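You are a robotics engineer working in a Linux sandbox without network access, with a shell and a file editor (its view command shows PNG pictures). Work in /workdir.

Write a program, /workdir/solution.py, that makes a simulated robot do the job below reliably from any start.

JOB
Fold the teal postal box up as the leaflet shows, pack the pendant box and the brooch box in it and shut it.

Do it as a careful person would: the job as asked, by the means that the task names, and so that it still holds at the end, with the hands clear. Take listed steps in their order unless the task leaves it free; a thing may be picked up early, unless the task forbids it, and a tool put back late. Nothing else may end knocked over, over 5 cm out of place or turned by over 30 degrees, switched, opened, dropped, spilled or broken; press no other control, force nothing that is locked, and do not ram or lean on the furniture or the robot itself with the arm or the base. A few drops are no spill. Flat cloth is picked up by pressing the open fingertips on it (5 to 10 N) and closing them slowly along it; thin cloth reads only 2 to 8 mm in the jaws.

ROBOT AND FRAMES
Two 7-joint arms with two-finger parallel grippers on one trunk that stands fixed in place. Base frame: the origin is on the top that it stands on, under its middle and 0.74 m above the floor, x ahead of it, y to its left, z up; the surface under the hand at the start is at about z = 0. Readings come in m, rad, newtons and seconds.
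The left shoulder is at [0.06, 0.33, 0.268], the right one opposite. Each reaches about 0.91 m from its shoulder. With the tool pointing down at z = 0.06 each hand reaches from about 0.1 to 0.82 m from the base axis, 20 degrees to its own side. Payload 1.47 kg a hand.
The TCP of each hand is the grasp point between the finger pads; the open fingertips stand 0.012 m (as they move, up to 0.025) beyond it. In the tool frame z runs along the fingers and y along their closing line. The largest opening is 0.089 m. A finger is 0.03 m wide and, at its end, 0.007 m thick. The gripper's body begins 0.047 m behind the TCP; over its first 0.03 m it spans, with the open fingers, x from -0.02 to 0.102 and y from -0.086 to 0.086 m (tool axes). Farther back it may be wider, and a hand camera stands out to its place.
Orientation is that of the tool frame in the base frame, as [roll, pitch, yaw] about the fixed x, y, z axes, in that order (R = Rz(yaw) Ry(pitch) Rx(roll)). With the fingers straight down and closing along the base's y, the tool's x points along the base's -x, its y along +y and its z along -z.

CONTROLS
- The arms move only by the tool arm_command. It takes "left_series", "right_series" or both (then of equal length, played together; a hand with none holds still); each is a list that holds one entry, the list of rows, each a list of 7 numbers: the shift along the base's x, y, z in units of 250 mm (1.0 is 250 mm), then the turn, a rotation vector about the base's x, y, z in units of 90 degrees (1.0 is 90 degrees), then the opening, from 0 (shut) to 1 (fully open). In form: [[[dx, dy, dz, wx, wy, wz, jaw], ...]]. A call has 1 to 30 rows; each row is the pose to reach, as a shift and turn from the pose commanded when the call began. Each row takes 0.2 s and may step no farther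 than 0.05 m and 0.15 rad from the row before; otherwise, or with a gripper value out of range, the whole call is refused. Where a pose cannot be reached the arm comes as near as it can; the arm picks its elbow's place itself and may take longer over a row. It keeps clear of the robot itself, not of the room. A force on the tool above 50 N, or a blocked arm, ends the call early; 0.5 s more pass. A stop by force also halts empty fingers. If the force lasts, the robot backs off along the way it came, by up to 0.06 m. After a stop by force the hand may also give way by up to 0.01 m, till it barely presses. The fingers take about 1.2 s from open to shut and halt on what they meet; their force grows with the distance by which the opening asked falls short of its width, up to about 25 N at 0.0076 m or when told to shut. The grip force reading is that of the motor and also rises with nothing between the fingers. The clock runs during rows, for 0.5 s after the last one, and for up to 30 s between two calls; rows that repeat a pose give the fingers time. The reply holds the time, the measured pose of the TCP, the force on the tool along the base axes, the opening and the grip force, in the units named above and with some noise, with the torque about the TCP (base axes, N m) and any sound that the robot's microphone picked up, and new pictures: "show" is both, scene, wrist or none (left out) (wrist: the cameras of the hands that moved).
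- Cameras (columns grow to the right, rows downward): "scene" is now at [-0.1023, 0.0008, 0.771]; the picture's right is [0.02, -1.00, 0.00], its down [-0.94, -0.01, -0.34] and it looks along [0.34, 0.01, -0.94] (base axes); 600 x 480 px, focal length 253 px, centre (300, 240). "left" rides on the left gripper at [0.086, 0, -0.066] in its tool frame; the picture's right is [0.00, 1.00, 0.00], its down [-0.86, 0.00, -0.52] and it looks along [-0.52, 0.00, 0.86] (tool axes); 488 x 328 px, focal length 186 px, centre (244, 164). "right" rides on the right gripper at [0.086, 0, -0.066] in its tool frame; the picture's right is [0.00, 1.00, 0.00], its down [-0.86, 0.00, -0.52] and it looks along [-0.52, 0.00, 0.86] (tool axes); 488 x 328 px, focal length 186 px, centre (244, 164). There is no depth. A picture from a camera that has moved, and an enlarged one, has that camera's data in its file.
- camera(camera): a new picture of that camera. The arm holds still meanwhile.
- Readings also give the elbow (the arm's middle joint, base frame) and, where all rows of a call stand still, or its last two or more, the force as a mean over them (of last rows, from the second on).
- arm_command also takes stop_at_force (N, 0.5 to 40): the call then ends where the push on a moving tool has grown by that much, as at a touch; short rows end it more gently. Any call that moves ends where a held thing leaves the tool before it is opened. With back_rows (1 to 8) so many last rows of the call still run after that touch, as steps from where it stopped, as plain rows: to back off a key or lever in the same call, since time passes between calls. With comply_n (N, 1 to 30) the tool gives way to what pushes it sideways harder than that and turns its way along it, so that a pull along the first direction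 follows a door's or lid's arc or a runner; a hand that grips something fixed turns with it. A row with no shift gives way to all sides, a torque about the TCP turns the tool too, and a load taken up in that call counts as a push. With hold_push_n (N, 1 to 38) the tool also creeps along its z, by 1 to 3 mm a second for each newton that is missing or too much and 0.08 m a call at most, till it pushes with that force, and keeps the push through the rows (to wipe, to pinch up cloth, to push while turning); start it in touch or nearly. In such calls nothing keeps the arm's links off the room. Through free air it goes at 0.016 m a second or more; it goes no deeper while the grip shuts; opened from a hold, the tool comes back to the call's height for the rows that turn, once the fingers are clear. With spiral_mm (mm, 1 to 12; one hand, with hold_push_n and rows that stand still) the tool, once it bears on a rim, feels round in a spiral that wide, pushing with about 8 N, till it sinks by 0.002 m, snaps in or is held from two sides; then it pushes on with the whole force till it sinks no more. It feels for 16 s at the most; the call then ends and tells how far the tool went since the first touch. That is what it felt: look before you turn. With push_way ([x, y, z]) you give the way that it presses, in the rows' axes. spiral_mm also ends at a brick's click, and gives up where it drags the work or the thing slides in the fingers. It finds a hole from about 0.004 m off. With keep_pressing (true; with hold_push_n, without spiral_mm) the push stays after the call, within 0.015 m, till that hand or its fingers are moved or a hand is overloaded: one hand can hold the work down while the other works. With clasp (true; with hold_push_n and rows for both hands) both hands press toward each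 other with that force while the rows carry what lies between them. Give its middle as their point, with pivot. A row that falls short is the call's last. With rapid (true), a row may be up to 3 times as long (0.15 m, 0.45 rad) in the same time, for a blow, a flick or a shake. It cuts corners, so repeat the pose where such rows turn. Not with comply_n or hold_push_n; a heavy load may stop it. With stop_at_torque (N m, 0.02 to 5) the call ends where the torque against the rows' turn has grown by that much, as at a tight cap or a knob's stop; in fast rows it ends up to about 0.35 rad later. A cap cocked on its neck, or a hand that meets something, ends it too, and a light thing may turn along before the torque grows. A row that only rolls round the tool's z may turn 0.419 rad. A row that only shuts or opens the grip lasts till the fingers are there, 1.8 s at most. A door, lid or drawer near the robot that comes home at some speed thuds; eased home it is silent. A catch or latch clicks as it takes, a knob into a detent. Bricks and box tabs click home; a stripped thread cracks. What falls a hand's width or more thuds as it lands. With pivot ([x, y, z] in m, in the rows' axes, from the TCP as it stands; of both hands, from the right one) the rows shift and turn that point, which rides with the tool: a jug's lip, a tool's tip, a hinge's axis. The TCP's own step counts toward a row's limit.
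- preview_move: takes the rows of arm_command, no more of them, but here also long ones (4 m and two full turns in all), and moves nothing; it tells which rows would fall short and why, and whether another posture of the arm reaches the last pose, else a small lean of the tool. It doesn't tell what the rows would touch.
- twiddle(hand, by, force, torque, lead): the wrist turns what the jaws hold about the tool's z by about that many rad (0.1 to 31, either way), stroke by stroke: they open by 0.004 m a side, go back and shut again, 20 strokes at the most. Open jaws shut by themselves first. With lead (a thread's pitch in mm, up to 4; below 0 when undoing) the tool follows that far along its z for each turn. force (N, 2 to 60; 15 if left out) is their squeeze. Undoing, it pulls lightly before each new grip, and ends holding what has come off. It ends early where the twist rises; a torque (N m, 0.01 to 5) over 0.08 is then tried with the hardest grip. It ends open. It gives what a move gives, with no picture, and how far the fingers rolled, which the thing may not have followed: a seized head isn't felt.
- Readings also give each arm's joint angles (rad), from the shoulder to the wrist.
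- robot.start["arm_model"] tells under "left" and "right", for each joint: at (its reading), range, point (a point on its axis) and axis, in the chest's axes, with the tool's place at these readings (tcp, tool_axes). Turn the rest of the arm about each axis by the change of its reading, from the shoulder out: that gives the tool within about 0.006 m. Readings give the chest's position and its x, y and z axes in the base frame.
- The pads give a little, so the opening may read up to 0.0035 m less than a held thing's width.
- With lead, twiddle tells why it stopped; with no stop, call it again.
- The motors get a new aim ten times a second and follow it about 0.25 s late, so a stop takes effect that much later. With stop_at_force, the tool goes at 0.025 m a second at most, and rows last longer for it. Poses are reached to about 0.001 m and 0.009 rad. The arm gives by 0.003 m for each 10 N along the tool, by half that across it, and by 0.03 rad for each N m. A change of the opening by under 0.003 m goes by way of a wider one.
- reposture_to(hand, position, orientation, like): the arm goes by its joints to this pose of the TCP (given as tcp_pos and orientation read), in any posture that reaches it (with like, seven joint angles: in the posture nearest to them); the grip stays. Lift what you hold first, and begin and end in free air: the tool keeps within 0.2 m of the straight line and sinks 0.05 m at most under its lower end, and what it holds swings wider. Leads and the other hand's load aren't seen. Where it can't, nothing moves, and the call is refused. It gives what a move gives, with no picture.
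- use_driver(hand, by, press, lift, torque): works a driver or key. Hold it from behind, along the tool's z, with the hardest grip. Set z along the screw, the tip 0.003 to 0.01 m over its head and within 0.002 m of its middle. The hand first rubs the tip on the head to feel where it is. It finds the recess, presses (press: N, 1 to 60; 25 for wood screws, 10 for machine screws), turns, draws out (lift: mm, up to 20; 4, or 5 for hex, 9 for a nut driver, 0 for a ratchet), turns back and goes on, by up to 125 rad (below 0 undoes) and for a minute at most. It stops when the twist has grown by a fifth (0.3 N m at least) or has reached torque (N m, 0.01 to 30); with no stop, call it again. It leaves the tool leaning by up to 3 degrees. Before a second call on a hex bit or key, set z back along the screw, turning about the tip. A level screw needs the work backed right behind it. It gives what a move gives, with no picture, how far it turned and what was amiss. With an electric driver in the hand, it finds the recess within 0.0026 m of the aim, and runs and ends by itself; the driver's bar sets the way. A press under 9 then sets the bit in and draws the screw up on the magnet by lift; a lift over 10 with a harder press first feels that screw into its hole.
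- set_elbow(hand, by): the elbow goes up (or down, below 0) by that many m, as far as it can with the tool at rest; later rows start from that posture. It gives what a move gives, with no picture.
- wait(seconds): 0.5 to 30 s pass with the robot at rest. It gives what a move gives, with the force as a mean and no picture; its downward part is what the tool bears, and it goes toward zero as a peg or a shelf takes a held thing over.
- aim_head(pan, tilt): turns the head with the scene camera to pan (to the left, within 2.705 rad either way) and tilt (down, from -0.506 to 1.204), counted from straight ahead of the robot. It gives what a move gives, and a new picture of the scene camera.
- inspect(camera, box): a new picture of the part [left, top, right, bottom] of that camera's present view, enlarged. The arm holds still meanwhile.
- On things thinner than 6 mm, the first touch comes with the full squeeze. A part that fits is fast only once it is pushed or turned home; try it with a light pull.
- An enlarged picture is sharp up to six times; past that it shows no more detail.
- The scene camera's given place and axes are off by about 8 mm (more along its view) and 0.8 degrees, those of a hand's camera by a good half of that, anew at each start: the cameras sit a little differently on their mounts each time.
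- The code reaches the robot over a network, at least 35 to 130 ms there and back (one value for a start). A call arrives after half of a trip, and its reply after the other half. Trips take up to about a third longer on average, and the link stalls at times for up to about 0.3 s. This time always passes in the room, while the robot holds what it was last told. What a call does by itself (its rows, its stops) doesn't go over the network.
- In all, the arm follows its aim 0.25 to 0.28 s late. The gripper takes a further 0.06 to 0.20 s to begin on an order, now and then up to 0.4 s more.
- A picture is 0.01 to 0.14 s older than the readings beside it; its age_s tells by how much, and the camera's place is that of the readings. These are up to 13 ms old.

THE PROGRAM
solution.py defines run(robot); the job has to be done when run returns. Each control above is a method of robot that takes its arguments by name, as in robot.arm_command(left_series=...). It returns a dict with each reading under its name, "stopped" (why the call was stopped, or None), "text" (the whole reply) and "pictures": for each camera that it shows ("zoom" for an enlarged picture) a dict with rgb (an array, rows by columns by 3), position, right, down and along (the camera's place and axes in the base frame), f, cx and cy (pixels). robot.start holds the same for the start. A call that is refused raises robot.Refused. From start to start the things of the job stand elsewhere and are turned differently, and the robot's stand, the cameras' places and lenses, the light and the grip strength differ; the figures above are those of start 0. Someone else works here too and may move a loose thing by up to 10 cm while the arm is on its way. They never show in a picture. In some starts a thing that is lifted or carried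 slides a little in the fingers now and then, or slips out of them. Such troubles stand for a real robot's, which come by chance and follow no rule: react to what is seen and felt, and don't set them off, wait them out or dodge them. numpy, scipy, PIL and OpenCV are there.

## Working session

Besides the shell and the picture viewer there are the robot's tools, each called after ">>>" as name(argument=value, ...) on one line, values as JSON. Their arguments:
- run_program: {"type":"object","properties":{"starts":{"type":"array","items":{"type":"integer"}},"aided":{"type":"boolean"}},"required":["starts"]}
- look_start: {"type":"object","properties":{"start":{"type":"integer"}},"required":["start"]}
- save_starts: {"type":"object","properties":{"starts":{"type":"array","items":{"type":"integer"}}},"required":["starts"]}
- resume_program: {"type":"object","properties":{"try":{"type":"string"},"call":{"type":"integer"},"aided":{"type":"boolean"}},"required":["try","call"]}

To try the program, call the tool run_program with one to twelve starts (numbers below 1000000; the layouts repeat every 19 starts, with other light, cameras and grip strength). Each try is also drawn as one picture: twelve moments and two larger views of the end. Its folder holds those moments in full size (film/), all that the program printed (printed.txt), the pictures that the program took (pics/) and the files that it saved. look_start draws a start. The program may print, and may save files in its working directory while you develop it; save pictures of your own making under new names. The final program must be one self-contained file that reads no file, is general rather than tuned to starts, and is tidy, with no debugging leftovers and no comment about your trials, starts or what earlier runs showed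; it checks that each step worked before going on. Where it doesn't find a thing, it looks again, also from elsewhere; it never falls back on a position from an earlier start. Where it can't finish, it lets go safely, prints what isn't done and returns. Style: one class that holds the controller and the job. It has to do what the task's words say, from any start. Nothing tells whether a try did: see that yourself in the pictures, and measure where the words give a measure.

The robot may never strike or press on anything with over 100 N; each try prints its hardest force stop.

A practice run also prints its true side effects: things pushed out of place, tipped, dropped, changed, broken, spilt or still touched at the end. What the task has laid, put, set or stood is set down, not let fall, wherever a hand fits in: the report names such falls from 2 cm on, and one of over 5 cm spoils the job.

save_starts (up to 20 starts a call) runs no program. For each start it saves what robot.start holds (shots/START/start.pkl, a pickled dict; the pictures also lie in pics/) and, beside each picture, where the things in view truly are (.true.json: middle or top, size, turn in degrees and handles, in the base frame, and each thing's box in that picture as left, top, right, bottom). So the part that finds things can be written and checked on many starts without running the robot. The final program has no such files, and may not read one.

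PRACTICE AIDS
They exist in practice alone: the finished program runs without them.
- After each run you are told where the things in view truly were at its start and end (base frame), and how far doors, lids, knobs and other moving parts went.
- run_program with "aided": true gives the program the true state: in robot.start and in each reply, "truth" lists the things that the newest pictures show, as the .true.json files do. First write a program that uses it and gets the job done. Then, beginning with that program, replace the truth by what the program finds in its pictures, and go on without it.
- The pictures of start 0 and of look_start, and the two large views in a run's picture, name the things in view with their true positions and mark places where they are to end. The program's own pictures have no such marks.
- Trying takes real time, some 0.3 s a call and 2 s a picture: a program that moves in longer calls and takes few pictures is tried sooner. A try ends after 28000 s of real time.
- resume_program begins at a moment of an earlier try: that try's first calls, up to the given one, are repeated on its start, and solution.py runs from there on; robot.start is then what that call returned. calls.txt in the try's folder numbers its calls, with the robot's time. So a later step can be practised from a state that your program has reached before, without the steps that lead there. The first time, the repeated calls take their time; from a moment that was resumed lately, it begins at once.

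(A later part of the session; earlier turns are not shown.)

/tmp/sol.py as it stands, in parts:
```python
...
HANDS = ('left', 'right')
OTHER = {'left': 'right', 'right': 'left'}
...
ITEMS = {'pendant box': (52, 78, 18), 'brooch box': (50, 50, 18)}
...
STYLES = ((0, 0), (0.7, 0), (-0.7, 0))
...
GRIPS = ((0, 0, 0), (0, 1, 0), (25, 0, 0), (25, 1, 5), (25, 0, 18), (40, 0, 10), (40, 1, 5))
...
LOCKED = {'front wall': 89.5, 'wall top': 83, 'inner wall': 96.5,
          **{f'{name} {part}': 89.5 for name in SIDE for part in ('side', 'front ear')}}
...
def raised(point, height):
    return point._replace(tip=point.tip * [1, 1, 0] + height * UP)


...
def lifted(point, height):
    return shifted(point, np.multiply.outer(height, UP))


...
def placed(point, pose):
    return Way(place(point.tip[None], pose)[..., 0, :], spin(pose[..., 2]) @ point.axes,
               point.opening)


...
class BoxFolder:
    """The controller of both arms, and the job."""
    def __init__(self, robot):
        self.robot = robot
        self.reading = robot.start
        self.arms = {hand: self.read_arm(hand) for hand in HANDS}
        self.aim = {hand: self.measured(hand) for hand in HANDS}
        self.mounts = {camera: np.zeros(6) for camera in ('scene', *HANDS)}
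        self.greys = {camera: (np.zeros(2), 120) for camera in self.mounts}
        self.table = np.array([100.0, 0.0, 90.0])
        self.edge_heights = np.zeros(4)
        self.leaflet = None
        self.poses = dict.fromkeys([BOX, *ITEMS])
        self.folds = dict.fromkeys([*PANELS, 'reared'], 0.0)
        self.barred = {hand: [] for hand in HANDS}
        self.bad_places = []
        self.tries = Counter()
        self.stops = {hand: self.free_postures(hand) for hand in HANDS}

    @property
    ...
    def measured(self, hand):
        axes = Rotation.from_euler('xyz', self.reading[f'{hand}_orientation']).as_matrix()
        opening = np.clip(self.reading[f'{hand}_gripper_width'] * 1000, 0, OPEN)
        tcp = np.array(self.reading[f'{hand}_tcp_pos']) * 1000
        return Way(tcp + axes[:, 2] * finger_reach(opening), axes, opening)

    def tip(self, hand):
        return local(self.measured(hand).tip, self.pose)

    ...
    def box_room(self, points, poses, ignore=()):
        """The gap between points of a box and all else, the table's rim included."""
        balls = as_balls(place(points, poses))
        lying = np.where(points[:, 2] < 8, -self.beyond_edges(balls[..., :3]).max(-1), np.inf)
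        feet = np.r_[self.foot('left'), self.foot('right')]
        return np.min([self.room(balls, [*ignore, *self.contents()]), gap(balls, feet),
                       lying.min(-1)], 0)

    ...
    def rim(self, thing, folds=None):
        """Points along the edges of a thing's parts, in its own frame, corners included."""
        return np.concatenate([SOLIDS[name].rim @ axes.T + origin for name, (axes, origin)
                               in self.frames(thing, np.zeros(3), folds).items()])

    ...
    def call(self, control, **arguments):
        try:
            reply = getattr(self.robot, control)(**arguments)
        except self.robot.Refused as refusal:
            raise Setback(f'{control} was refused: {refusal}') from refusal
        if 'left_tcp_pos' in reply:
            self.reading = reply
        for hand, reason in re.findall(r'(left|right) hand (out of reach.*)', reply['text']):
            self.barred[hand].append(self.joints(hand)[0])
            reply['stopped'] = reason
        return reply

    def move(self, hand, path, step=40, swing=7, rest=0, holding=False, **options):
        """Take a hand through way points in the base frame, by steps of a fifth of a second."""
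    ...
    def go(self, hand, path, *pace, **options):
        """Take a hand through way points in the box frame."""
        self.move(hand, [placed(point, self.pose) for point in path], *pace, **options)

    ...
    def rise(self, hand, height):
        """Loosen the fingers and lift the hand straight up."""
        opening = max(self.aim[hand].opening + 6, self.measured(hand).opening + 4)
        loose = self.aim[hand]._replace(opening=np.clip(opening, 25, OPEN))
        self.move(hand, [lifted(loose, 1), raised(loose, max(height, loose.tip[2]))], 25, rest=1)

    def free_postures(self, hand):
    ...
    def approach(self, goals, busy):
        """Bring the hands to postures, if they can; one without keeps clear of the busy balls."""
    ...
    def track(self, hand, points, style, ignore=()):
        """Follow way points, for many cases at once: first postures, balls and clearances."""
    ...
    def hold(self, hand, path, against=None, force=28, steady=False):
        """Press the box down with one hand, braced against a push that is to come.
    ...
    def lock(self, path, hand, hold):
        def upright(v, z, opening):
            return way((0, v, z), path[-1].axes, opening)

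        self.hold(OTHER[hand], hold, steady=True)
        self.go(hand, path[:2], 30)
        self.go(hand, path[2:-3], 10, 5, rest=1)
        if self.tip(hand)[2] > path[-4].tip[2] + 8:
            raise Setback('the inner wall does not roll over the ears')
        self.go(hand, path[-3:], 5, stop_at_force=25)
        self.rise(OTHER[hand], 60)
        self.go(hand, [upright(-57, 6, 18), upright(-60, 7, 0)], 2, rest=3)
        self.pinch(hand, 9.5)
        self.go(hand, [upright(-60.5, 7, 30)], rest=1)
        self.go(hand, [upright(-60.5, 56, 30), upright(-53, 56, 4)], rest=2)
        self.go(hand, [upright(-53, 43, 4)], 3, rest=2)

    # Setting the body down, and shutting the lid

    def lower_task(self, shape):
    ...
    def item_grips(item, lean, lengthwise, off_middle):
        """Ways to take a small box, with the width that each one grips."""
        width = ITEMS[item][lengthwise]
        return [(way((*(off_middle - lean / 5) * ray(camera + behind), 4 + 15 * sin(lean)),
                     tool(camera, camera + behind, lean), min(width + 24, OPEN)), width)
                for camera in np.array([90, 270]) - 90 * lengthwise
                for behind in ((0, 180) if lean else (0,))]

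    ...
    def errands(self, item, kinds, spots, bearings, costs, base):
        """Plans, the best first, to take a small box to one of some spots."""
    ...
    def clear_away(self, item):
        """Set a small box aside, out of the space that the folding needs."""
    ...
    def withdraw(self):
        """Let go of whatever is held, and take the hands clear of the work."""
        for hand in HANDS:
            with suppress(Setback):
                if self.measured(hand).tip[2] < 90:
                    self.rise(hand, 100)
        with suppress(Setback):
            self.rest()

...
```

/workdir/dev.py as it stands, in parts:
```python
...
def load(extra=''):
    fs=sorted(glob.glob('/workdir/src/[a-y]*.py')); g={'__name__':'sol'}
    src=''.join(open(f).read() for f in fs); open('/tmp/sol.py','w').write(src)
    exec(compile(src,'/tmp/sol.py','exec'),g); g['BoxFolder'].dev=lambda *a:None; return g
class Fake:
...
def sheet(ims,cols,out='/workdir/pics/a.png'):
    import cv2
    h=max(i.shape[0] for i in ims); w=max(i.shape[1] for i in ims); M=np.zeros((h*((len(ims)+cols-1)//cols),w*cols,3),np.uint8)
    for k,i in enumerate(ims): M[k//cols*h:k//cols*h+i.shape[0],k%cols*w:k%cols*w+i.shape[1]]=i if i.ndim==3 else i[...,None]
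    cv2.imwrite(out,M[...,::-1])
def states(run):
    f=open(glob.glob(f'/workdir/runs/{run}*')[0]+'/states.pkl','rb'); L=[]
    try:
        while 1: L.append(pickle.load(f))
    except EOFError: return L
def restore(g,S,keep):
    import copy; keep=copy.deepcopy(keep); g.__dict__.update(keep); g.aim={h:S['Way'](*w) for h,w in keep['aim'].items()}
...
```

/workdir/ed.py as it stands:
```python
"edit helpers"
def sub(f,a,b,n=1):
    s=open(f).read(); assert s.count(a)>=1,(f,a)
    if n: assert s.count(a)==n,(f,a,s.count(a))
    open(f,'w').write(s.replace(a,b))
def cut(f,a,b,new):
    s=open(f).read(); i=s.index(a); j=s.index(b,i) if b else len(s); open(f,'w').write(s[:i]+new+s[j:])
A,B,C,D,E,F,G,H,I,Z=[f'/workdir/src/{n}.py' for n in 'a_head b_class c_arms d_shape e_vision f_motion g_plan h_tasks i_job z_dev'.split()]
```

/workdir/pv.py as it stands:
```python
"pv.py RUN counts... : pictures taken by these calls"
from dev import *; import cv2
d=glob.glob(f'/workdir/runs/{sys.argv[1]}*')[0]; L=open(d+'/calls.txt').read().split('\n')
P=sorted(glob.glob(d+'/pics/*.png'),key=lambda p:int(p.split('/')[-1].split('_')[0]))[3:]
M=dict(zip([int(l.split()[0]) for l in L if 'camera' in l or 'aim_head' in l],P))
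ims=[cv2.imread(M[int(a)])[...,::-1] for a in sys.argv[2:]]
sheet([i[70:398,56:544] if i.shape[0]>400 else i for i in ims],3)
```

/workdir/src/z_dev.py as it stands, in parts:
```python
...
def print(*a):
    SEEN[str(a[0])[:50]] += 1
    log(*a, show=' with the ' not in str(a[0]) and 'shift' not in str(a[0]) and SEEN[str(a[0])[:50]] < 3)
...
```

```bash
cd /workdir && echo 60; sed -n 5,30p runs/088_start60/log.txt | cut -c1-130; echo 62; awk '/\[19[0-9]\]/{f=1} /\[33[0-9]\]/{f=0} f' runs/088_start62/log.txt | cut -c1-170
```

```text
60
   LEAFLET 2 [ 498.  -56. -149.] est err [8.4 7.9] 0.2
   [40] calib3 q0.90 235,255,211 err 1.0 0.5 -0.3
   [41] pendant q1.00 474,319,100 err 4.5 1.1 -2.0
   [45] pendant q1.00 469,317,102 err -0.7 -0.9 -0.1
   [56] pendant q0.90 700,400,91 err -0.9 -0.0 1.1
   [57] brooch  q1.00 76,82,-8 err -1.3 -1.7 -0.4
  setback: no hand can take the brooch box where it is to go
   [58] brooch  q1.00 76,82,-8 err -1.2 -1.7 -0.3
  setback: no hand can take the brooch box where it is to go
   [59] brooch  q1.00 76,82,-8 err -1.3 -1.6 -0.3
  setback: no hand can take the brooch box where it is to go
   [60] brooch  q1.00 76,82,-8 err -1.4 -1.6 -0.4
  setback: no hand can take the brooch box where it is to go
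fold the left side with the left hand
   [68] postal  q0.78 235,255,211 err 0.8 0.7 -0.3
   [81] postal  q0.82 236,256,211 err 0.3 1.3 -0.3
   STOP 89 stopped in row 4 (left hand): the held thing left the tool; the comman [1.8, 1.4, 2.3] [-1.4, -3.3, 5.0]
      peek ls=135
   [102] postal  q0.85 232,252,211 err 1.1 0.9 0.0 ls=79
fold the left side with the left hand
   [107] postal  q0.85 232,252,211 err 1.0 0.9 0.1
   [120] postal  q0.78 233,254,211 err 0.3 1.2 0.1
      peek ls=138
   [133] postal  q0.85 233,253,211 err 0.8 0.9 0.3
   [134] brooch  q1.00 76,82,-9 err -1.2 -1.7 -0.5
   [134] pendant q0.91 709,401,91 err 8.3 1.2 1.0
62
   [190] postal  q0.76 260,42,1 err -0.9 0.2 -0.0
   [200] postal  q0.76 260,42,1 err -0.9 0.4 -0.1
   [208] postal  q0.73 261,42,1 err -0.2 0.2 0.1 lfe=85(84)
fold the left back ear with the right hand
   [215] postal  q0.74 261,42,1 err 0.3 -0.5 0.1 ls=76
   [225] postal  q0.73 261,42,1 err 0.2 -0.3 -0.1
   STOP 229 out of reach, approached as far as the arm can: row 5 (row 5: the arm  [-4.2, 4.5, 19.2] [-0.1, 0.5, 0.4]
   ! 229 right hand out of reach, approached as far as the arm can: row 5 (row 5: the arm would meet the other arm; short by 0.00
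  setback: the right hand was stopped: out of reach, approached as far as the arm can: row 5 (row 5: the arm would meet the other arm; short by 0.007 m and 0.0 rad)
fold the left back ear with the right hand
  setback: the left arm was stopped: off its way
fold the left back ear with the right hand
   [237] postal  q0.74 256,32,-2 err -0.7 -0.2 0.1 lbe=0(89)
fold the left back ear with the right hand
   [245] postal  q0.72 257,31,-2 err 0.2 -0.7 0.1 lbe=0(89)
   [255] postal  q0.69 257,31,-2 err -0.0 -0.6 -0.1 lbe=0(89)
   STOP 259 out of reach, approached as far as the arm can: row 5 (row 5: the arm  [-3.9, 2.0, 16.6] [-0.3, 0.0, -0.6]
   ! 259 right hand out of reach, approached as far as the arm can: row 5 (row 5: the arm would meet the other arm; short by 0.01
  setback: the right hand was stopped: out of reach, approached as far as the arm can: row 5 (row 5: the arm would meet the other arm; short by 0.015 m and 0.0 rad)
fold the right front ear with the right hand
   STOP 263 stopped (left hand): the held thing left the tool; the commanded pose  [1.8, 0.5, 2.2] [-0.3, -0.5, 0.2]
  setback: the left arm was stopped: stopped (left hand): the held thing left the tool; the commanded pose is now the measured one
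fold the right front ear with the right hand
   [268] postal  q0.72 257,29,-2 err -0.3 -0.3 0.1 lbe=0(94)
   [278] postal  q0.68 257,29,-2 err -0.3 -0.2 0.3 lbe=0(93)
   [286] postal  q0.73 257,29,-2 err -0.6 -0.4 -0.1 lbe=0(93) rs=76 rfe=86(83)
fold the right back ear with the left hand
   [297] postal  q0.73 257,29,-2 err 0.0 -0.3 0.0 lbe=0(93)
   [308] postal  q0.73 258,29,-2 err 0.6 -1.4 0.2 lbe=0(93)
   [316] postal  q0.73 257,29,-2 err 0.0 -0.9 -0.1 lbe=0(93) rbe=85(88)
   [317] pendant q0.99 604,-351,42 err 3.0 -1.0 -2.8
   shift from [257.  29.  -2.] to [307. -71.   8.]
   [322] postal  q0.74 257,29,-2 err -0.0 -1.1 -0.0 lbe=0(93)
```

```bash
cd /workdir && awk '$1>=216 && $1<=264' runs/088_start62/trace.txt | cut -c1-150; sed -n 228,264p runs/088_start62/calls.txt | awk '{printf "%s:%s ",$1,$4}'; echo; awk '/\[32[0-9]\]/{f=1} /\[40[0-9]\]/{f=0} f' runs/088_start62/log.txt | cut -c1-170
```

```text
216 l [ 50.1 150.4 100. ] w24 [-0.  -0.6  0.9] [ 0.3 -0.8 -1. ] 0.48 -0.50 0.03 2.83 0.02 0.82 2.08
217 l [ 50.2 150.   10.5] w24 [ 0.6 -0.1 -0.2] [ 0.4 -0.  -0.2] 0.46 -0.17 0.05 2.90 0.02 0.41 2.08
218 l [ 50.7 149.9   3.3] w24 [0.  0.  2.9] [ 0.2 -0.3  0.1] 0.46 -0.14 0.05 2.91 0.02 0.38 2.08
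219 l [ 50.9 149.9   3.2] w24 [-1.9  2.1  5.9] [ 0.1  0.6 -0.2] 0.46 -0.14 0.05 2.91 0.02 0.38 2.08
220 l [ 50.9 149.9   3. ] w24 [-1.9  3.1 12.1] [-0.5 -0.5 -0.1] 0.46 -0.14 0.05 2.91 0.02 0.38 2.08
221 l [ 51.1 149.9   2.9] w25 [-3.1  4.1 14. ] [0.  0.1 0. ] 0.46 -0.14 0.05 2.90 0.02 0.38 2.08
222 l [ 51.1 149.7   3. ] w25 [-3.5  4.6 19.8] [ 0.6 -0.4  0.7] 0.46 -0.13 0.05 2.90 0.02 0.38 2.08
226 r [-127.5   99.4   12.2] w8 [-4.   4.2 20.2] [-0.2  0.1 -0.4] 1.36 0.34 0.06 2.22 -0.04 0.58 -1.71
227 r [-63.   27.8  11.6] w8 [-4.2  4.1 18.8] [1.  0.4 0.4] 1.19 0.21 0.05 2.43 -0.03 0.51 -1.89
228 r [-68.6  98.8  12.9] w8 [-3.5  3.9 19.7] [-0.1  0.   0.3] 1.27 0.37 0.03 2.17 -0.03 0.60 -1.83
229 r [-69.   98.8  93.8] w25 [-4.1  4.6 19.2] [-0.1  0.5  0.4] 1.24 0.20 0.06 2.13 -0.01 0.81 -1.85
231 l [ 39.5 -20.1  92.1] w26 [-0.8 -0.2  0.5] [-0.3 -0.3 -0.5] 0.66 0.15 0.08 2.20 0.31 1.13 0.58
246 l [ 50.4 150.3 100.5] w26 [ 0.3  0.7 -0.1] [ 0.6 -1.3  0. ] 0.55 -0.46 -0.02 2.80 -0.01 0.81 2.08
247 l [ 49.4 150.   10.8] w26 [ 1.1 -0.4  1.1] [ 0.4  0.3 -0.6] 0.54 -0.15 0.00 2.88 0.01 0.41 2.07
248 l [ 50.  150.2   3.3] w26 [-0.8 -0.8  2.8] [-0.8  0.2 -0.7] 0.54 -0.11 0.00 2.88 0.01 0.38 2.07
249 l [ 50.2 150.2   3.1] w26 [-2.8  1.3  5.7] [ 0.8 -0.6  0. ] 0.54 -0.11 0.00 2.88 0.01 0.38 2.07
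250 l [ 50.3 150.1   3. ] w26 [-3.5  2.3  9.5] [0.6 0.1 0.2] 0.54 -0.11 0.00 2.88 0.01 0.38 2.07
251 l [ 51.3 149.9   2.9] w25 [-4.1  2.1 14.8] [ 0.2 -0.6  0.2] 0.53 -0.11 0.00 2.88 -0.00 0.37 2.08
252 l [ 51.6 149.8   2.9] w25 [-2.8  1.9 16.4] [-0.5  0.1 -0.5] 0.53 -0.11 0.00 2.88 0.00 0.37 2.07
256 r [-127.4   98.7   11.6] w7 [-3.2  0.9 16.5] [-0.6  0.5 -0.4] 0.81 0.40 0.60 2.23 -0.39 0.62 -1.42
257 r [-63.2  27.9  12.2] w7 [-3.3  1.8 17.1] [ 0.4 -0.5  0.4] 0.57 0.24 0.65 2.44 -0.29 0.53 -1.66
258 r [-69.1  98.7  12.2] w7 [-2.8  1.7 16.3] [ 0.4 -0.4  0.5] 0.70 0.42 0.59 2.18 -0.40 0.64 -1.53
259 r [-68.6  98.7  86.2] w25 [-4.   1.9 16.6] [-0.3 -0.  -0.6] 0.62 0.26 0.70 2.15 -0.23 0.81 -1.65
228:arm_command 229:arm_command 230:wait 231:arm_command 232:reposture_to 233:reposture_to 234:reposture_to 235:camera 236:camera 237:camera 238:reposture_to 239:reposture_to 240:reposture_to 241:reposture_to 242:reposture_to 243:camera 244:camera 245:camera 246:arm_command 247:arm_command 248:arm_command 249:arm_command 250:arm_command 251:arm_command 252:arm_command 253:camera 254:camera 255:camera 256:arm_command 257:arm_command 258:arm_command 259:arm_command 260:wait 261:reposture_to 262:reposture_to 263:reposture_to 264:reposture_to 
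   [322] postal  q0.74 257,29,-2 err -0.0 -1.1 -0.0 lbe=0(93)
   [331] postal  q0.82 306,-72,8 err -0.2 -1.0 -0.2 lbe=0(93) rs=84(82)
fold the left back ear with the right hand
   [337] postal  q0.85 307,-71,8 err 0.5 -0.4 0.0 lbe=0(93)
   [347] postal  q0.85 307,-71,8 err 0.7 -0.5 -0.0 lbe=0(93)
   [355] postal  q0.87 307,-71,8 err -0.0 -0.5 -0.3 lbe=96 rfe=79?
fold the left side with the left hand
   [364] postal  q0.76 306,-72,8 err -0.2 -0.5 -0.3
      peek ls=90
   [376] postal  q0.78 304,-72,8 err -0.1 -0.9 -0.2 ls=85(82) rfe=86(83)
curl the front wall with the right hand
   [381] postal  q0.84 304,-72,8 err -0.3 -0.8 -0.2
   [393] postal  q0.83 304,-72,8 err -0.2 -0.7 -0.3
   [415] postal  q0.79 307,-73,8 err -0.4 -0.5 -0.2 fw=31(30) wt=51(50)
lock the front wall with the right hand
   [421] postal  q0.76 306,-73,8 err -0.6 -0.5 -0.1
   [433] postal  q0.78 307,-73,8 err -0.8 -0.5 -0.0
   ! 442 heard: click, click
   [447] postal  q0.84 307,-73,8 err -0.3 -0.9 0.1 fw=92(89) wt=84 iw=96 ls=91(89) rs=91(89)
fold the back wall with the right hand
   [453] postal  q0.80 306,-71,8 err -0.6 1.0 -0.1 rbe=92(87)
   [465] postal  q0.84 307,-72,8 err -0.5 1.0 -0.1
      peek bw=84
   [483] postal  q0.78 307,-73,8 err -0.8 1.2 0.1 bw=35
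fold the left wing with the left hand
   [491] postal  q0.74 309,-73,8 err 1.0 0.6 0.4
   [503] postal  q0.78 309,-73,8 tilt35 err 0.9 0.7 0.3 reared
      peek lw=171
   [520] postal  q0.73 307,-73,8 tilt35 err 0.5 -0.1 0.1 lw=100(96) reared
fold the flap with the left hand
   [531] postal  q0.84 307,-74,8 tilt35 err -0.4 -0.7 0.0 reared
   [543] postal  q0.83 307,-75,8 tilt35 err -0.0 -1.2 0.1 reared
      peek fl=96
   [561] postal  q0.84 307,-73,8 tilt35 err 0.5 -0.1 0.3 fl=57(52) reared
   shift from [307. -73.   8.] to [ 332. -123.   38.]
   [567] postal  q0.80 307,-74,8 tilt35 err -0.4 -0.1 0.1 reared
   [576] postal  q0.78 333,-125,39 tilt35 err -0.6 0.5 -0.2 reared
fold the right wing with the left hand
   [585] postal  q0.69 332,-124,39 tilt35 err -0.6 1.0 -0.4 reared
   [596] postal  q0.82 332,-125,39 tilt35 err -1.1 0.5 -0.5 reared
      peek rw=171
   [613] postal  q0.65 332,-124,39 tilt35 err -0.6 0.5 -0.3 rw=101(96) reared
set the body down with the right hand
   [618] postal  q0.80 331,-125,38 tilt35 err -3.1 0.4 -0.6 lw=83? reared
   [628] postal  q0.66 331,-126,38 err -2.2 0.5 -0.3 lw=99?
pack the pendant box with the left hand
   [634] postal  q0.65 330,-125,38 err -2.4 0.9 -0.3
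   [638] pendant q1.00 601,-350,45 err 0.5 -0.5 -0.3
   [646] postal  q0.71 330,-125,38 err -2.0 1.5 -0.1
   [652] pendant q1.00 305,-144,-52 err -2.6 -0.7 0.3
   [656] postal  q0.67 330,-125,38 err -1.8 1.5 -0.1
pack the brooch box with the left hand
   [661] postal  q0.70 330,-124,38 err -2.1 1.9 -0.1
   [666] brooch  q1.00 499,-402,0 err -0.6 -1.6 0.1
   [674] postal  q0.70 331,-125,38 err -1.6 1.2 0.1
   [680] brooch  q1.00 365,-96,-52 err -1.5 0.4 -0.3
   [684] postal  q0.68 331,-125,38 err -1.6 1.1 0.2
shut the lid with the left hand
   [690] postal  q0.66 331,-124,38 err -1.6 1.9 0.1 rbe=84(87)
   [701] postal  q0.65 330,-123,38 err -1.6 3.0 -0.0
      peek fl=85 lid=94 bw=87
   [718] postal  q0.82 329,-122,38 err -2.1 1.3 0.1 bw=90(87) lid=90(94) fl=60(85)
The postal box is folded, packed and shut.
rss 273
```

```bash
cd /workdir && grep -B7 -A12 "STOP 367" runs/088_start56/log.txt | cut -c1-150; awk '$1>=356 && $1<=370' runs/088_start56/trace.txt | cut -c1-110; echo; grep -B7 -A10 "STOP 349" runs/088_start74/log.txt | cut -c1-150;  awk '$1>=342 && $1<=353' runs/088_start74/trace.txt | cut -c1-110
```

```text
curl the front wall with the right hand
   [316] postal  q0.78 290,-70,2 err 0.7 -0.0 0.7
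   [328] postal  q0.81 291,-70,2 err 1.1 0.4 0.6 rfe=90(82)
   [346] postal  q0.80 290,-70,2 err 0.5 0.4 0.6 fw=30 wt=52(48)
lock the front wall with the right hand
   [352] postal  q0.71 290,-69,2 err 0.6 0.6 0.7
   [364] postal  q0.74 291,-70,2 err 1.0 1.1 0.7
   STOP 367 stopped in row 6 (right hand): the force on the tool changed by as muc [-3.2, 4.2, 27.1] [1.0, -1.2, 0.4]
   [373] postal  q0.76 290,-69,2 err 0.8 0.6 0.5 fw=51 iw=30(26)
  setback: the right hand was stopped: stopped in row 6 (right hand): the force on the tool changed by as much as was asked; the commanded pose now li
lock the front wall with the right hand
   [378] postal  q0.76 290,-69,2 err 0.8 0.6 0.6 rfe=84(83)
   [390] postal  q0.83 291,-70,2 err 0.9 0.2 0.6
   STOP 393 stopped in row 3 (right hand): the held thing left the tool; the comma [-3.0, 4.8, 26.7] [-0.8, -1.3, 1.3]
   ! 401 heard: click, click
   [406] postal  q0.83 290,-69,2 err 0.5 0.4 -0.2 fw=90 wt=34(83) iw=36(96) lfe=82(90) rfe=81(90)
lock the front wall with the right hand
   [412] postal  q0.77 290,-69,2 err 0.2 0.6 -0.2 wt=31(83) iw=34(96) lfe=82(90) rfe=83(90)
   [424] postal  q0.77 290,-69,2 err 0.2 1.0 -0.4 wt=47(83) iw=45(96) ls=93(89) lfe=81(90) rfe=82(90)
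   [438] postal  q0.82 290,-67,2 err 0.6 0.7 -0.2 wt=33(84) iw=35(95) lfe=82(90) rfe=81(90)
356 l [ 0.2 24.   9. ] w44 [-1.4  0.9  6.2] [-0.5 -0.2  0.5] 0.95 0.21 0.13 2.52 1.33 0.16 1.38
357 l [ 0.4 24.   8.9] w45 [-1.1  2.5  8.2] [ 0.5 -0.5 -0.3] 0.95 0.21 0.13 2.52 1.33 0.16 1.37
358 l [ 0.6 23.9  8.8] w45 [-3.1  2.8 15.5] [-1.   0.3  0. ] 0.95 0.21 0.13 2.52 1.34 0.16 1.37
359 l [ 1.  23.9  8.7] w45 [-3.3  5.7 22.7] [ 0.4  0.4 -0.1] 0.94 0.21 0.13 2.52 1.34 0.17 1.36
360 l [ 1.1 23.8  8.6] w46 [-3.4  7.2 27.9] [ 0.4 -0.6  0.5] 0.94 0.21 0.13 2.52 1.34 0.17 1.36
361 l [ 1.1 23.8  8.6] w46 [-3.2  6.9 27.3] [ 0.2 -1.  -0.2] 0.94 0.21 0.13 2.52 1.34 0.17 1.36
365 r [   0.5 -167.7   27.4] w42 [-3.8  5.8 28.1] [-0.3  0.  -0.4] -0.16 -0.16 0.01 2.92 1.01 0.85 -1.05
366 r [  1.  -50.7  26.5] w32 [-2.4  5.9 27. ] [ 0.9 -4.1  7.8] -0.05 -0.21 0.85 2.80 0.32 0.50 0.48
367 r [  0.3 -53.6  14.5] w26 [-3.1  4.3 27.1] [ 1.  -1.2  0.4] -0.09 -0.15 0.87 2.81 0.26 0.45 0.53
369 r [  0.  -53.3 100.5] w36 [-3.5  4.7 26.6] [-0.6 -0.1 -0.2] 0.06 -0.49 0.69 2.73 0.41 0.84 0.38
370 l [-0.5 24.4 93. ] w52 [0.5 0.1 0.2] [ 0.9 -0.  -1. ] 0.95 -0.08 0.06 2.62 0.73 0.32 1.94

fold the right side with the right hand
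   [301] postal  q0.72 288,210,177 err 0.3 -0.3 -0.5
      peek rs=90
   [313] postal  q0.75 287,211,176 err 0.1 -0.8 0.4
curl the front wall with the left hand
   [321] postal  q0.79 286,212,176 err 0.9 -1.5 0.5
   [334] postal  q0.80 287,213,177 err 0.9 -1.1 0.6
   STOP 349 stopped in row 4 (left hand): the force on the tool changed by as much [0.3, -0.2, -0.8] [1.1, 0.0, 2.5]
   [355] postal  q0.78 288,212,177 err 1.0 -1.2 -0.3
  setback: the left hand was stopped: stopped in row 4 (left hand): the force on the tool changed by as much as was asked; the commanded pose now lies
curl the front wall with the left hand
   [360] postal  q0.79 288,212,177 err 1.0 -1.3 -0.3
   [373] postal  q0.78 289,213,177 err 0.6 -1.2 -0.3
   [394] postal  q0.74 287,212,177 err 1.5 -1.3 0.7 fw=32(30) wt=43
lock the front wall with the left hand
   [400] postal  q0.73 288,212,176 err 1.1 -1.3 0.4
   [413] postal  q0.72 288,212,176 err 0.6 -0.5 0.4
   ! 422 heard: click, click
342 l [  -0.3 -171.8    0.7] w25 [ 1.3 -8.4 -0.2] [ 1.5  7.  28.4] -0.25 -0.27 0.04 3.05 0.01 0.36 1.28
343 l [  -0.2 -171.8    0.5] w25 [  1.  -15.6   3.4] [ 1.2  5.7 28.6] -0.25 -0.27 0.04 3.05 0.01 0.36 1.29
344 l [  -0.  -127.6   58.5] w25 [ 0.9  0.1 -0.5] [ 1.5  6.5 28.6] -0.12 -0.54 -0.11 2.99 0.22 0.75 1.14
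345 l [   1.1 -119.6   58.5] w25 [ 0.4 -0.6 -0.2] [ 2.   6.8 28. ] -0.10 -0.54 -0.13 3.00 0.26 0.76 1.11
346 l [  1.6 -50.7  56.3] w25 [ 0.2 -0.2 -0.7] [ 1.3  5.6 28.4] 0.08 -0.56 -0.08 3.04 0.46 0.73 1.16
347 l [  -1.2 -165.9   63.1] w25 [ 0.7 -0.8 -0.4] [ 1.7  6.6 27.9] -0.18 -0.41 -0.31 2.88 0.25 0.84 0.88
348 l [  -0.2 -179.1    3.7] w25 [0.1 0.3 0.5] [ 2.3  5.4 28.3] -0.26 -0.28 0.00 3.04 0.01 0.39 1.25
349 l [   0.4 -171.5    4.6] w25 [-0.3  0.2 -0.8] [-1.1 -0.1  2.5] -0.24 -0.29 0.02 3.05 0.02 0.39 1.27
351 l [   1.7 -172.9  100.1] w30 [-0.3 -0.7  1.2] [ 2.4 -0.7  3. ] -0.25 -0.71 0.02 2.95 0.02 0.90 1.26
352 r [ -1.4  26.8 107.7] w50 [ 0.2 -0.1  0. ] [ 0.  -0.1 -1. ] 1.17 0.22 -0.02 2.23 0.47 0.32 2.36
```

```bash
cd /workdir && export OMP_NUM_THREADS=1 && awk '/\[406\]/{f=1} /\[52[0-9]\]/{f=0} f' runs/088_start56/log.txt | cut -c1-150; grep -h -A1 "heard" runs/08[278]_*/log.txt | grep -v "^--" | cut -c1-110 | awk '/heard/{h=$0; n[$4$5$6]++} END{for(k in n) print k, n[k]}'; for r in runs/08[278]_*; do echo -n "$(grep -c 'lock the front' $r/log.txt)/$(grep -c 'heard: click' $r/log.txt) "; done; echo; python pv.py 088_start56 404 405 406 436 437 438
```

```text
   [406] postal  q0.83 290,-69,2 err 0.5 0.4 -0.2 fw=90 wt=34(83) iw=36(96) lfe=82(90) rfe=81(90)
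lock the front wall with the right hand
   [412] postal  q0.77 290,-69,2 err 0.2 0.6 -0.2 wt=31(83) iw=34(96) lfe=82(90) rfe=83(90)
   [424] postal  q0.77 290,-69,2 err 0.2 1.0 -0.4 wt=47(83) iw=45(96) ls=93(89) lfe=81(90) rfe=82(90)
   [438] postal  q0.82 290,-67,2 err 0.6 0.7 -0.2 wt=33(84) iw=35(95) lfe=82(90) rfe=81(90)
   [439] brooch  q0.99 352,-450,45 err 3.5 -1.3 0.2
   [439] pendant q1.00 348,452,90 err -0.8 2.3 -0.1
   shift from [290. -67.   2.] to [315. -42.  12.]
   [444] postal  q0.73 291,-68,2 err 1.4 -0.5 -0.0 wt=26(84) iw=27(95) lfe=80(90) rs=91(89)
   [453] postal  q0.73 316,-42,12 err 1.6 -0.3 0.0 wt=23(84) iw=27(95)
lock the front wall with the right hand
   [460] postal  q0.70 315,-41,12 err 0.4 0.7 -0.3 wt=30(84) iw=35(95)
   [472] postal  q0.72 315,-41,12 err 0.4 0.8 -0.2 wt=36(84) iw=38(95) lfe=81(90)
   [486] postal  q0.78 316,-40,12 err 0.6 0.4 0.3 wt=84 iw=96(95) lfe=90 rfe=90
fold the back wall with the right hand
   [491] postal  q0.74 316,-40,12 err 0.8 0.3 0.4
   [502] postal  q0.81 316,-41,12 err 0.4 0.1 0.1
      peek bw=84
   [519] postal  q0.64 317,-41,13 err 1.9 0.9 0.5 bw=33 lbe=82(86)
fold the left wing with the left hand
thud 1
click,click 34
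1/1 1/1 1/1 1/1 2/1 1/1 1/1 1/1 1/1 2/1 1/1 1/1 1/1 1/1 1/1 1/1 1/1 1/1 0/0 1/1 1/1 1/1 0/0 2/1 4/1 1/1 1/1 1/1 1/1 1/1 1/1 1/1 1/1 1/1 1/1 1/1 
```

View /workdir/pics/a.png

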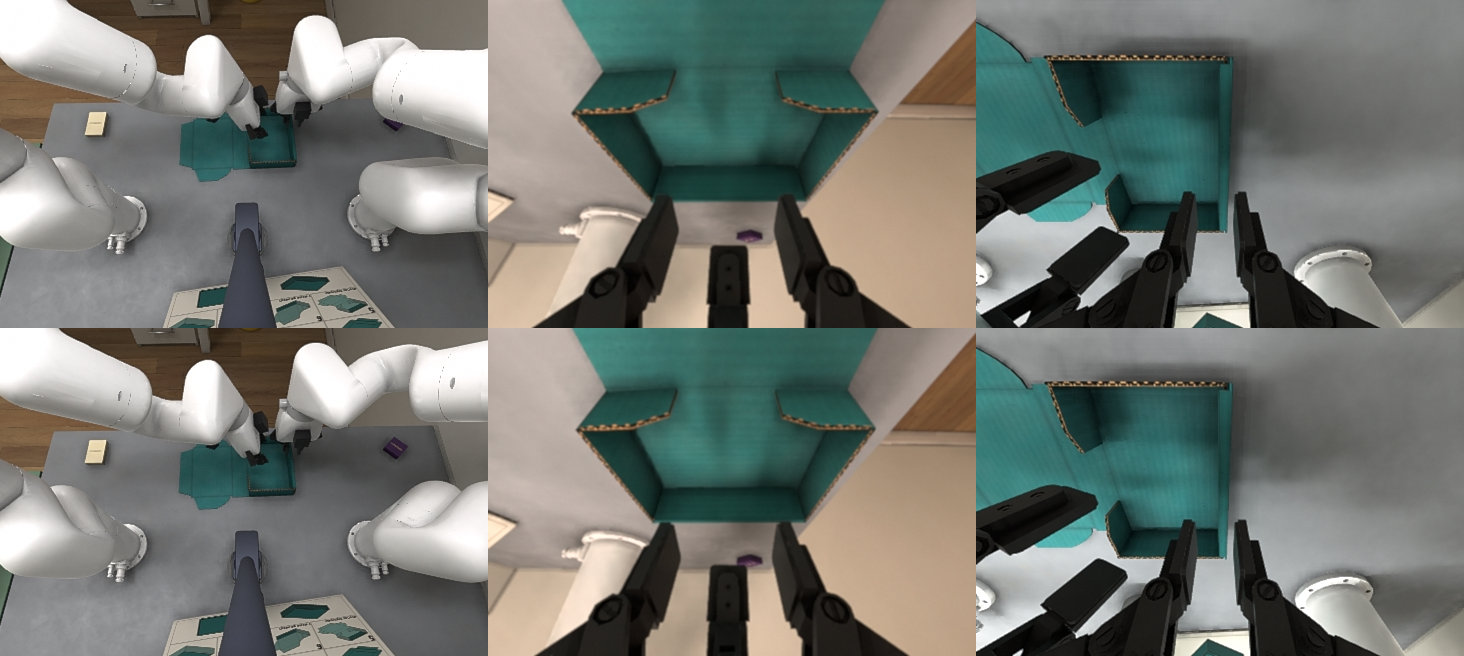

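```bash
cd /workdir && export OMP_NUM_THREADS=1 && python - <<'EOF'
from ed import *
sub(F,"""            self.reading = reply
        for hand""","""            self.reading = reply
        self.clicks += ' '.join(re.findall('heard: .*', reply['text'])).count('click')
        for hand""")
sub(B,"""        self.tries = Counter()
""","""        self.tries = Counter()
        self.clicks = 0
""")
sub(H,"""        self.hold(OTHER[hand], hold, steady=True)
        self.go(hand, path[:2], 30)
""","""        self.hold(OTHER[hand], hold, steady=True)
        self.clicks = 0
        self.go(hand, path[:2], 30)
""")
sub(H,"""        self.go(hand, [upright(-53, 43, 4)], 3, rest=2)
""","""        self.go(hand, [upright(-53, 43, 4)], 3, rest=2)
        if self.clicks >= 2:  # both tabs are home
            self.folds = {**self.folds, **LOCKED}
""")
sub(F,'''        """Loosen the fingers and lift the hand straight up."""''','''        """Loosen the fingers and lift the hand straight up, as far as it will go."""''')
sub(F,"""        self.move(hand, [lifted(loose, 1), raised(loose, max(height, loose.tip[2]))], 25, rest=1)
""","""        path = [lifted(loose, 1), raised(loose, max(height, loose.tip[2]))]
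        with suppress(Setback):
            self.move(hand, path, 25, rest=1)
""")
sub(I,"""            with suppress(Setback):
                if self.measured(hand).tip[2] < 90:
                    self.rise(hand, 100)
""","""            if self.measured(hand).tip[2] < 90:
                self.rise(hand, 100)
""")
EOF
grep -A14 "pack the brooch" runs/088_start60/log.txt | cut -c1-120 | head -30; cat > t34.py <<'EOF'
from dev import *
S=load(); globals().update({k:v for k,v in S.items() if not k.startswith('__')})
run,count,item=sys.argv[1],int(sys.argv[2]),sys.argv[3]+' box'
g=BoxFolder(Fake(int(run.split('start')[1])%19))
keep=[k for k,*_ in states(run) if k['count']<=count][-1]; restore(g,S,keep)
print(g.poses, g.leaflet)
start=g.poses[item]
for kind in GRIPS:
  for hand in HANDS:
    print(kind,hand,[[int(max(g.track(hand,[placed(p,start[None]) for p in (lifted(grip,95),grip)],st,[item])[2].min(),-99)) for st in STYLES] for grip,w in g.item_grips(item,*kind)])
print(g.box_room(g.rim(item),start,ITEMS))
def tr(item,kinds,spots,bearings,costs,base=0):
    es=list(g.errands(item,kinds,spots,bearings,costs,base)); print('transfer',len(spots),len(es),[(e.hand,e.poses[-1],g.approach({e.hand:e.posture},e.balls)) for e in es[:4]]); return False
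g.transfer=tr; g.look=lambda *a,**k:0; g.swing_through=lambda *a:None
try: g.clear_away(item)
except Setback as e: print(e)
EOF
python t34.py 088_start60 57 brooch
```

```text
pack the brooch box with the left hand
   [625] postal  q0.77 411,328,169 err -1.4 1.2 0.2
   [632] brooch  q1.00 76,82,-9 err -1.1 -2.1 -0.5
   [643] brooch  q1.00 250,51,-0 err -0.5 -2.7 -0.1
   [651] brooch  q1.00 250,55,0 err 0.4 0.7 0.1
   [659] postal  q0.74 410,329,169 err -0.4 0.7 0.4 fl=49(52)
   [665] brooch  q1.00 366,337,79 err -2.8 0.6 -0.1
   [669] postal  q0.75 411,329,169 err -1.2 1.3 0.2 lw=103(96)
   shift from [411. 329. 169.] to [361. 204. 129.]
   [675] postal  q0.70 410,328,169 err -0.8 1.7 0.3
   [684] postal  q0.59 361,204,129 err -0.4 1.2 0.2 fl=57(52)
shut the lid with the right hand
   [691] postal  q0.63 361,204,129 err 0.0 1.4 0.3 fl=49(52)
   [703] postal  q0.65 360,204,129 err 0.4 1.4 0.3 lw=96
      peek fl=86 lid=94 lw=95 bw=87
{'postal box': array([235. , 255.1, 210.7]), 'pendant box': array([700.1, 400. ,  91.1]), 'brooch box': array([76.4, 80.9, -8.4])} [444.8  18.3 211.2]
(0, 0, 0) left [[-7, -7, -7], [-35, -35, -35]]
(0, 0, 0) right [[-99, -7, -99], [-99, -99, -99]]
(0, 1, 0) left [[-99, -99, -99], [-99, -99, -99]]
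(0, 1, 0) right [[-99, -99, -99], [-99, -99, -99]]
(25, 0, 0) left [[-99, -99, -99], [-99, -29, -99], [-29, -29, -29], [-99, -99, -99]]
(25, 0, 0) right [[-99, 20, -99], [-99, -27, -99], [-99, -27, -99], [-99, -6, -99]]
(25, 1, 5) left [[-99, -99, -99], [-19, -19, -19], [-19, -19, -19], [-99, -99, -99]]
(25, 1, 5) right [[-99, -99, -99], [-99, -19, -99], [-99, -19, -99], [-99, -99, -99]]
(25, 0, 18) left [[-99, -99, -99], [-99, -33, -99], [-33, -33, -33], [-99, -99, -99]]
(25, 0, 18) right [[-99, 4, -99], [-99, -32, -99], [-99, -33, -99], [-99, 4, -99]]
(40, 0, 10) left [[-99, -99, -99], [-99, -99, -99], [-99, -99, -99], [-99, -99, -99]]
(40, 0, 10) right [[-99, -99, -99], [-99, -40, -99], [-99, -99, -99], [-99, -99, -99]]
(40, 1, 5) left [[-99, -99, -99], [-26, -26, -26], [-26, -26, -26], [-99, -99, -99]]
(40, 1, 5) right [[-99, -99, -99], [-99, -99, -99], [-99, -99, -99], [-99, -99, -99]]
24.706462537762746
transfer 11 0 []
transfer 25 0 []
no hand can take the brooch box where it is to go
```

```bash
cd /workdir && export OMP_NUM_THREADS=1 && sed -n 1,16p runs/075_start26/log.txt | cut -c1-120; grep -n "camera\|aim_head" runs/075_start26/calls.txt | sed -n 8,16p | cut -d: -f2 | tr '\n' ';'; cat > t35.py <<'EOF'
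"graspability map"
from dev import *; import cv2
S=load(); globals().update({k:v for k,v in S.items() if not k.startswith('__')})
W=pickle.load(open('worlds.pkl','rb')); ims=[]
for n in map(int,sys.argv[2:]):
    g=BoxFolder(Fake(n)); g.__dict__.update(W[n]); item='brooch box'
    xs,ys=np.arange(-100,620,20),np.arange(-560,640,20); rng=np.random.default_rng(0)
    P=np.array([(x,y,0.) for x in xs for y in ys]); free=g.box_room(g.rim(item),P,ITEMS)>0; share=np.zeros(len(P))
    for yaw in (0,22,45,67):
        P[:,2]=yaw; ok=np.zeros(len(P),bool)
        for kind,st,hand in itertools.product(GRIPS,STYLES,HANDS):
            for grip,w in g.item_grips(item,*kind):
                i=np.flatnonzero(free&~ok)
                ok[i]=g.track(hand,[placed(p,P[i]) for p in (lifted(grip,95),grip)],st,ITEMS)[2].min(1)>=5
        share+=ok/4
    im=np.where(free[:,None],np.c_[255*(1-share),255*share,0*share],60).reshape(len(xs),len(ys),3)[::-1,::-1]
    im=cv2.resize(im.astype(np.uint8),None,fx=10,fy=10,interpolation=0)
    for m in W:
        if {0:(0,2,5,9,16),3:(3,6,14)}.get(n,(1,4,7,8,10,11,12,13,17,18)).count(m):
            for it in ITEMS:
                p=W[m]['poses'][it]; cv2.circle(im,(int((ys[-1]-p[1])/2+5),int((xs[-1]-p[0])/2+5)),3,(0,0,255),-1)
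    ims.append(im)
sheet(ims,2,sys.argv[1])
EOF
(python t35.py pics/b.png 0 1 & python t35.py pics/c.png 3 ; wait); python -c "
import cv2,numpy as np
a,b=cv2.imread('pics/b.png'),cv2.imread('pics/c.png'); cv2.imwrite('pics/a.png',np.vstack([a,b]))"
```

```text
   [1] postal  q0.83 195,-32,108 err -6.5 -25.7 -0.7
   [1] pendant q0.99 194,-242,100 err 26.5 -0.8 0.1
   [1] brooch  q1.00 285,188,27 err 34.2 5.6 -0.2
   tight 2 right -19 9 [ 443.  -338.4  285. ]
   tight 3 right -19 9 [ 443.  -338.4  285.1]
   [36] calibra q0.87 168,-35,109 err -0.2 0.2 -0.5
   [37] pendant q0.99 168,-243,100 err 0.9 -1.7 -0.3
   [43] pendant q0.79 166,-243,99 err -1.2 -1.8 -0.9
   [49] pendant q0.62 72,-270,-74 err -2.7 -0.0 0.6
  setback: the fingers closed to 0 mm, not to 52 mm
   [50] pendant q0.91 75,-271,-75 err 0.2 -0.9 0.2
  setback: no hand can take the pendant box where it is to go
   [51] pendant q0.87 76,-271,-75 err 1.0 -0.9 0.1
  setback: no hand can take the pendant box where it is to go
   [52] pendant q0.93 75,-271,-74 err 0.4 -0.9 0.7
  setback: no hand can take the pendant box where it is to go
31 53.0 s camera;36 60.3 s camera;37 61.7 s camera;43 70.9 s camera;49 78.7 s camera;50 78.9 s camera;51 79.8 s camera;52 80.8 s camera;53 81.7 s camera;
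```

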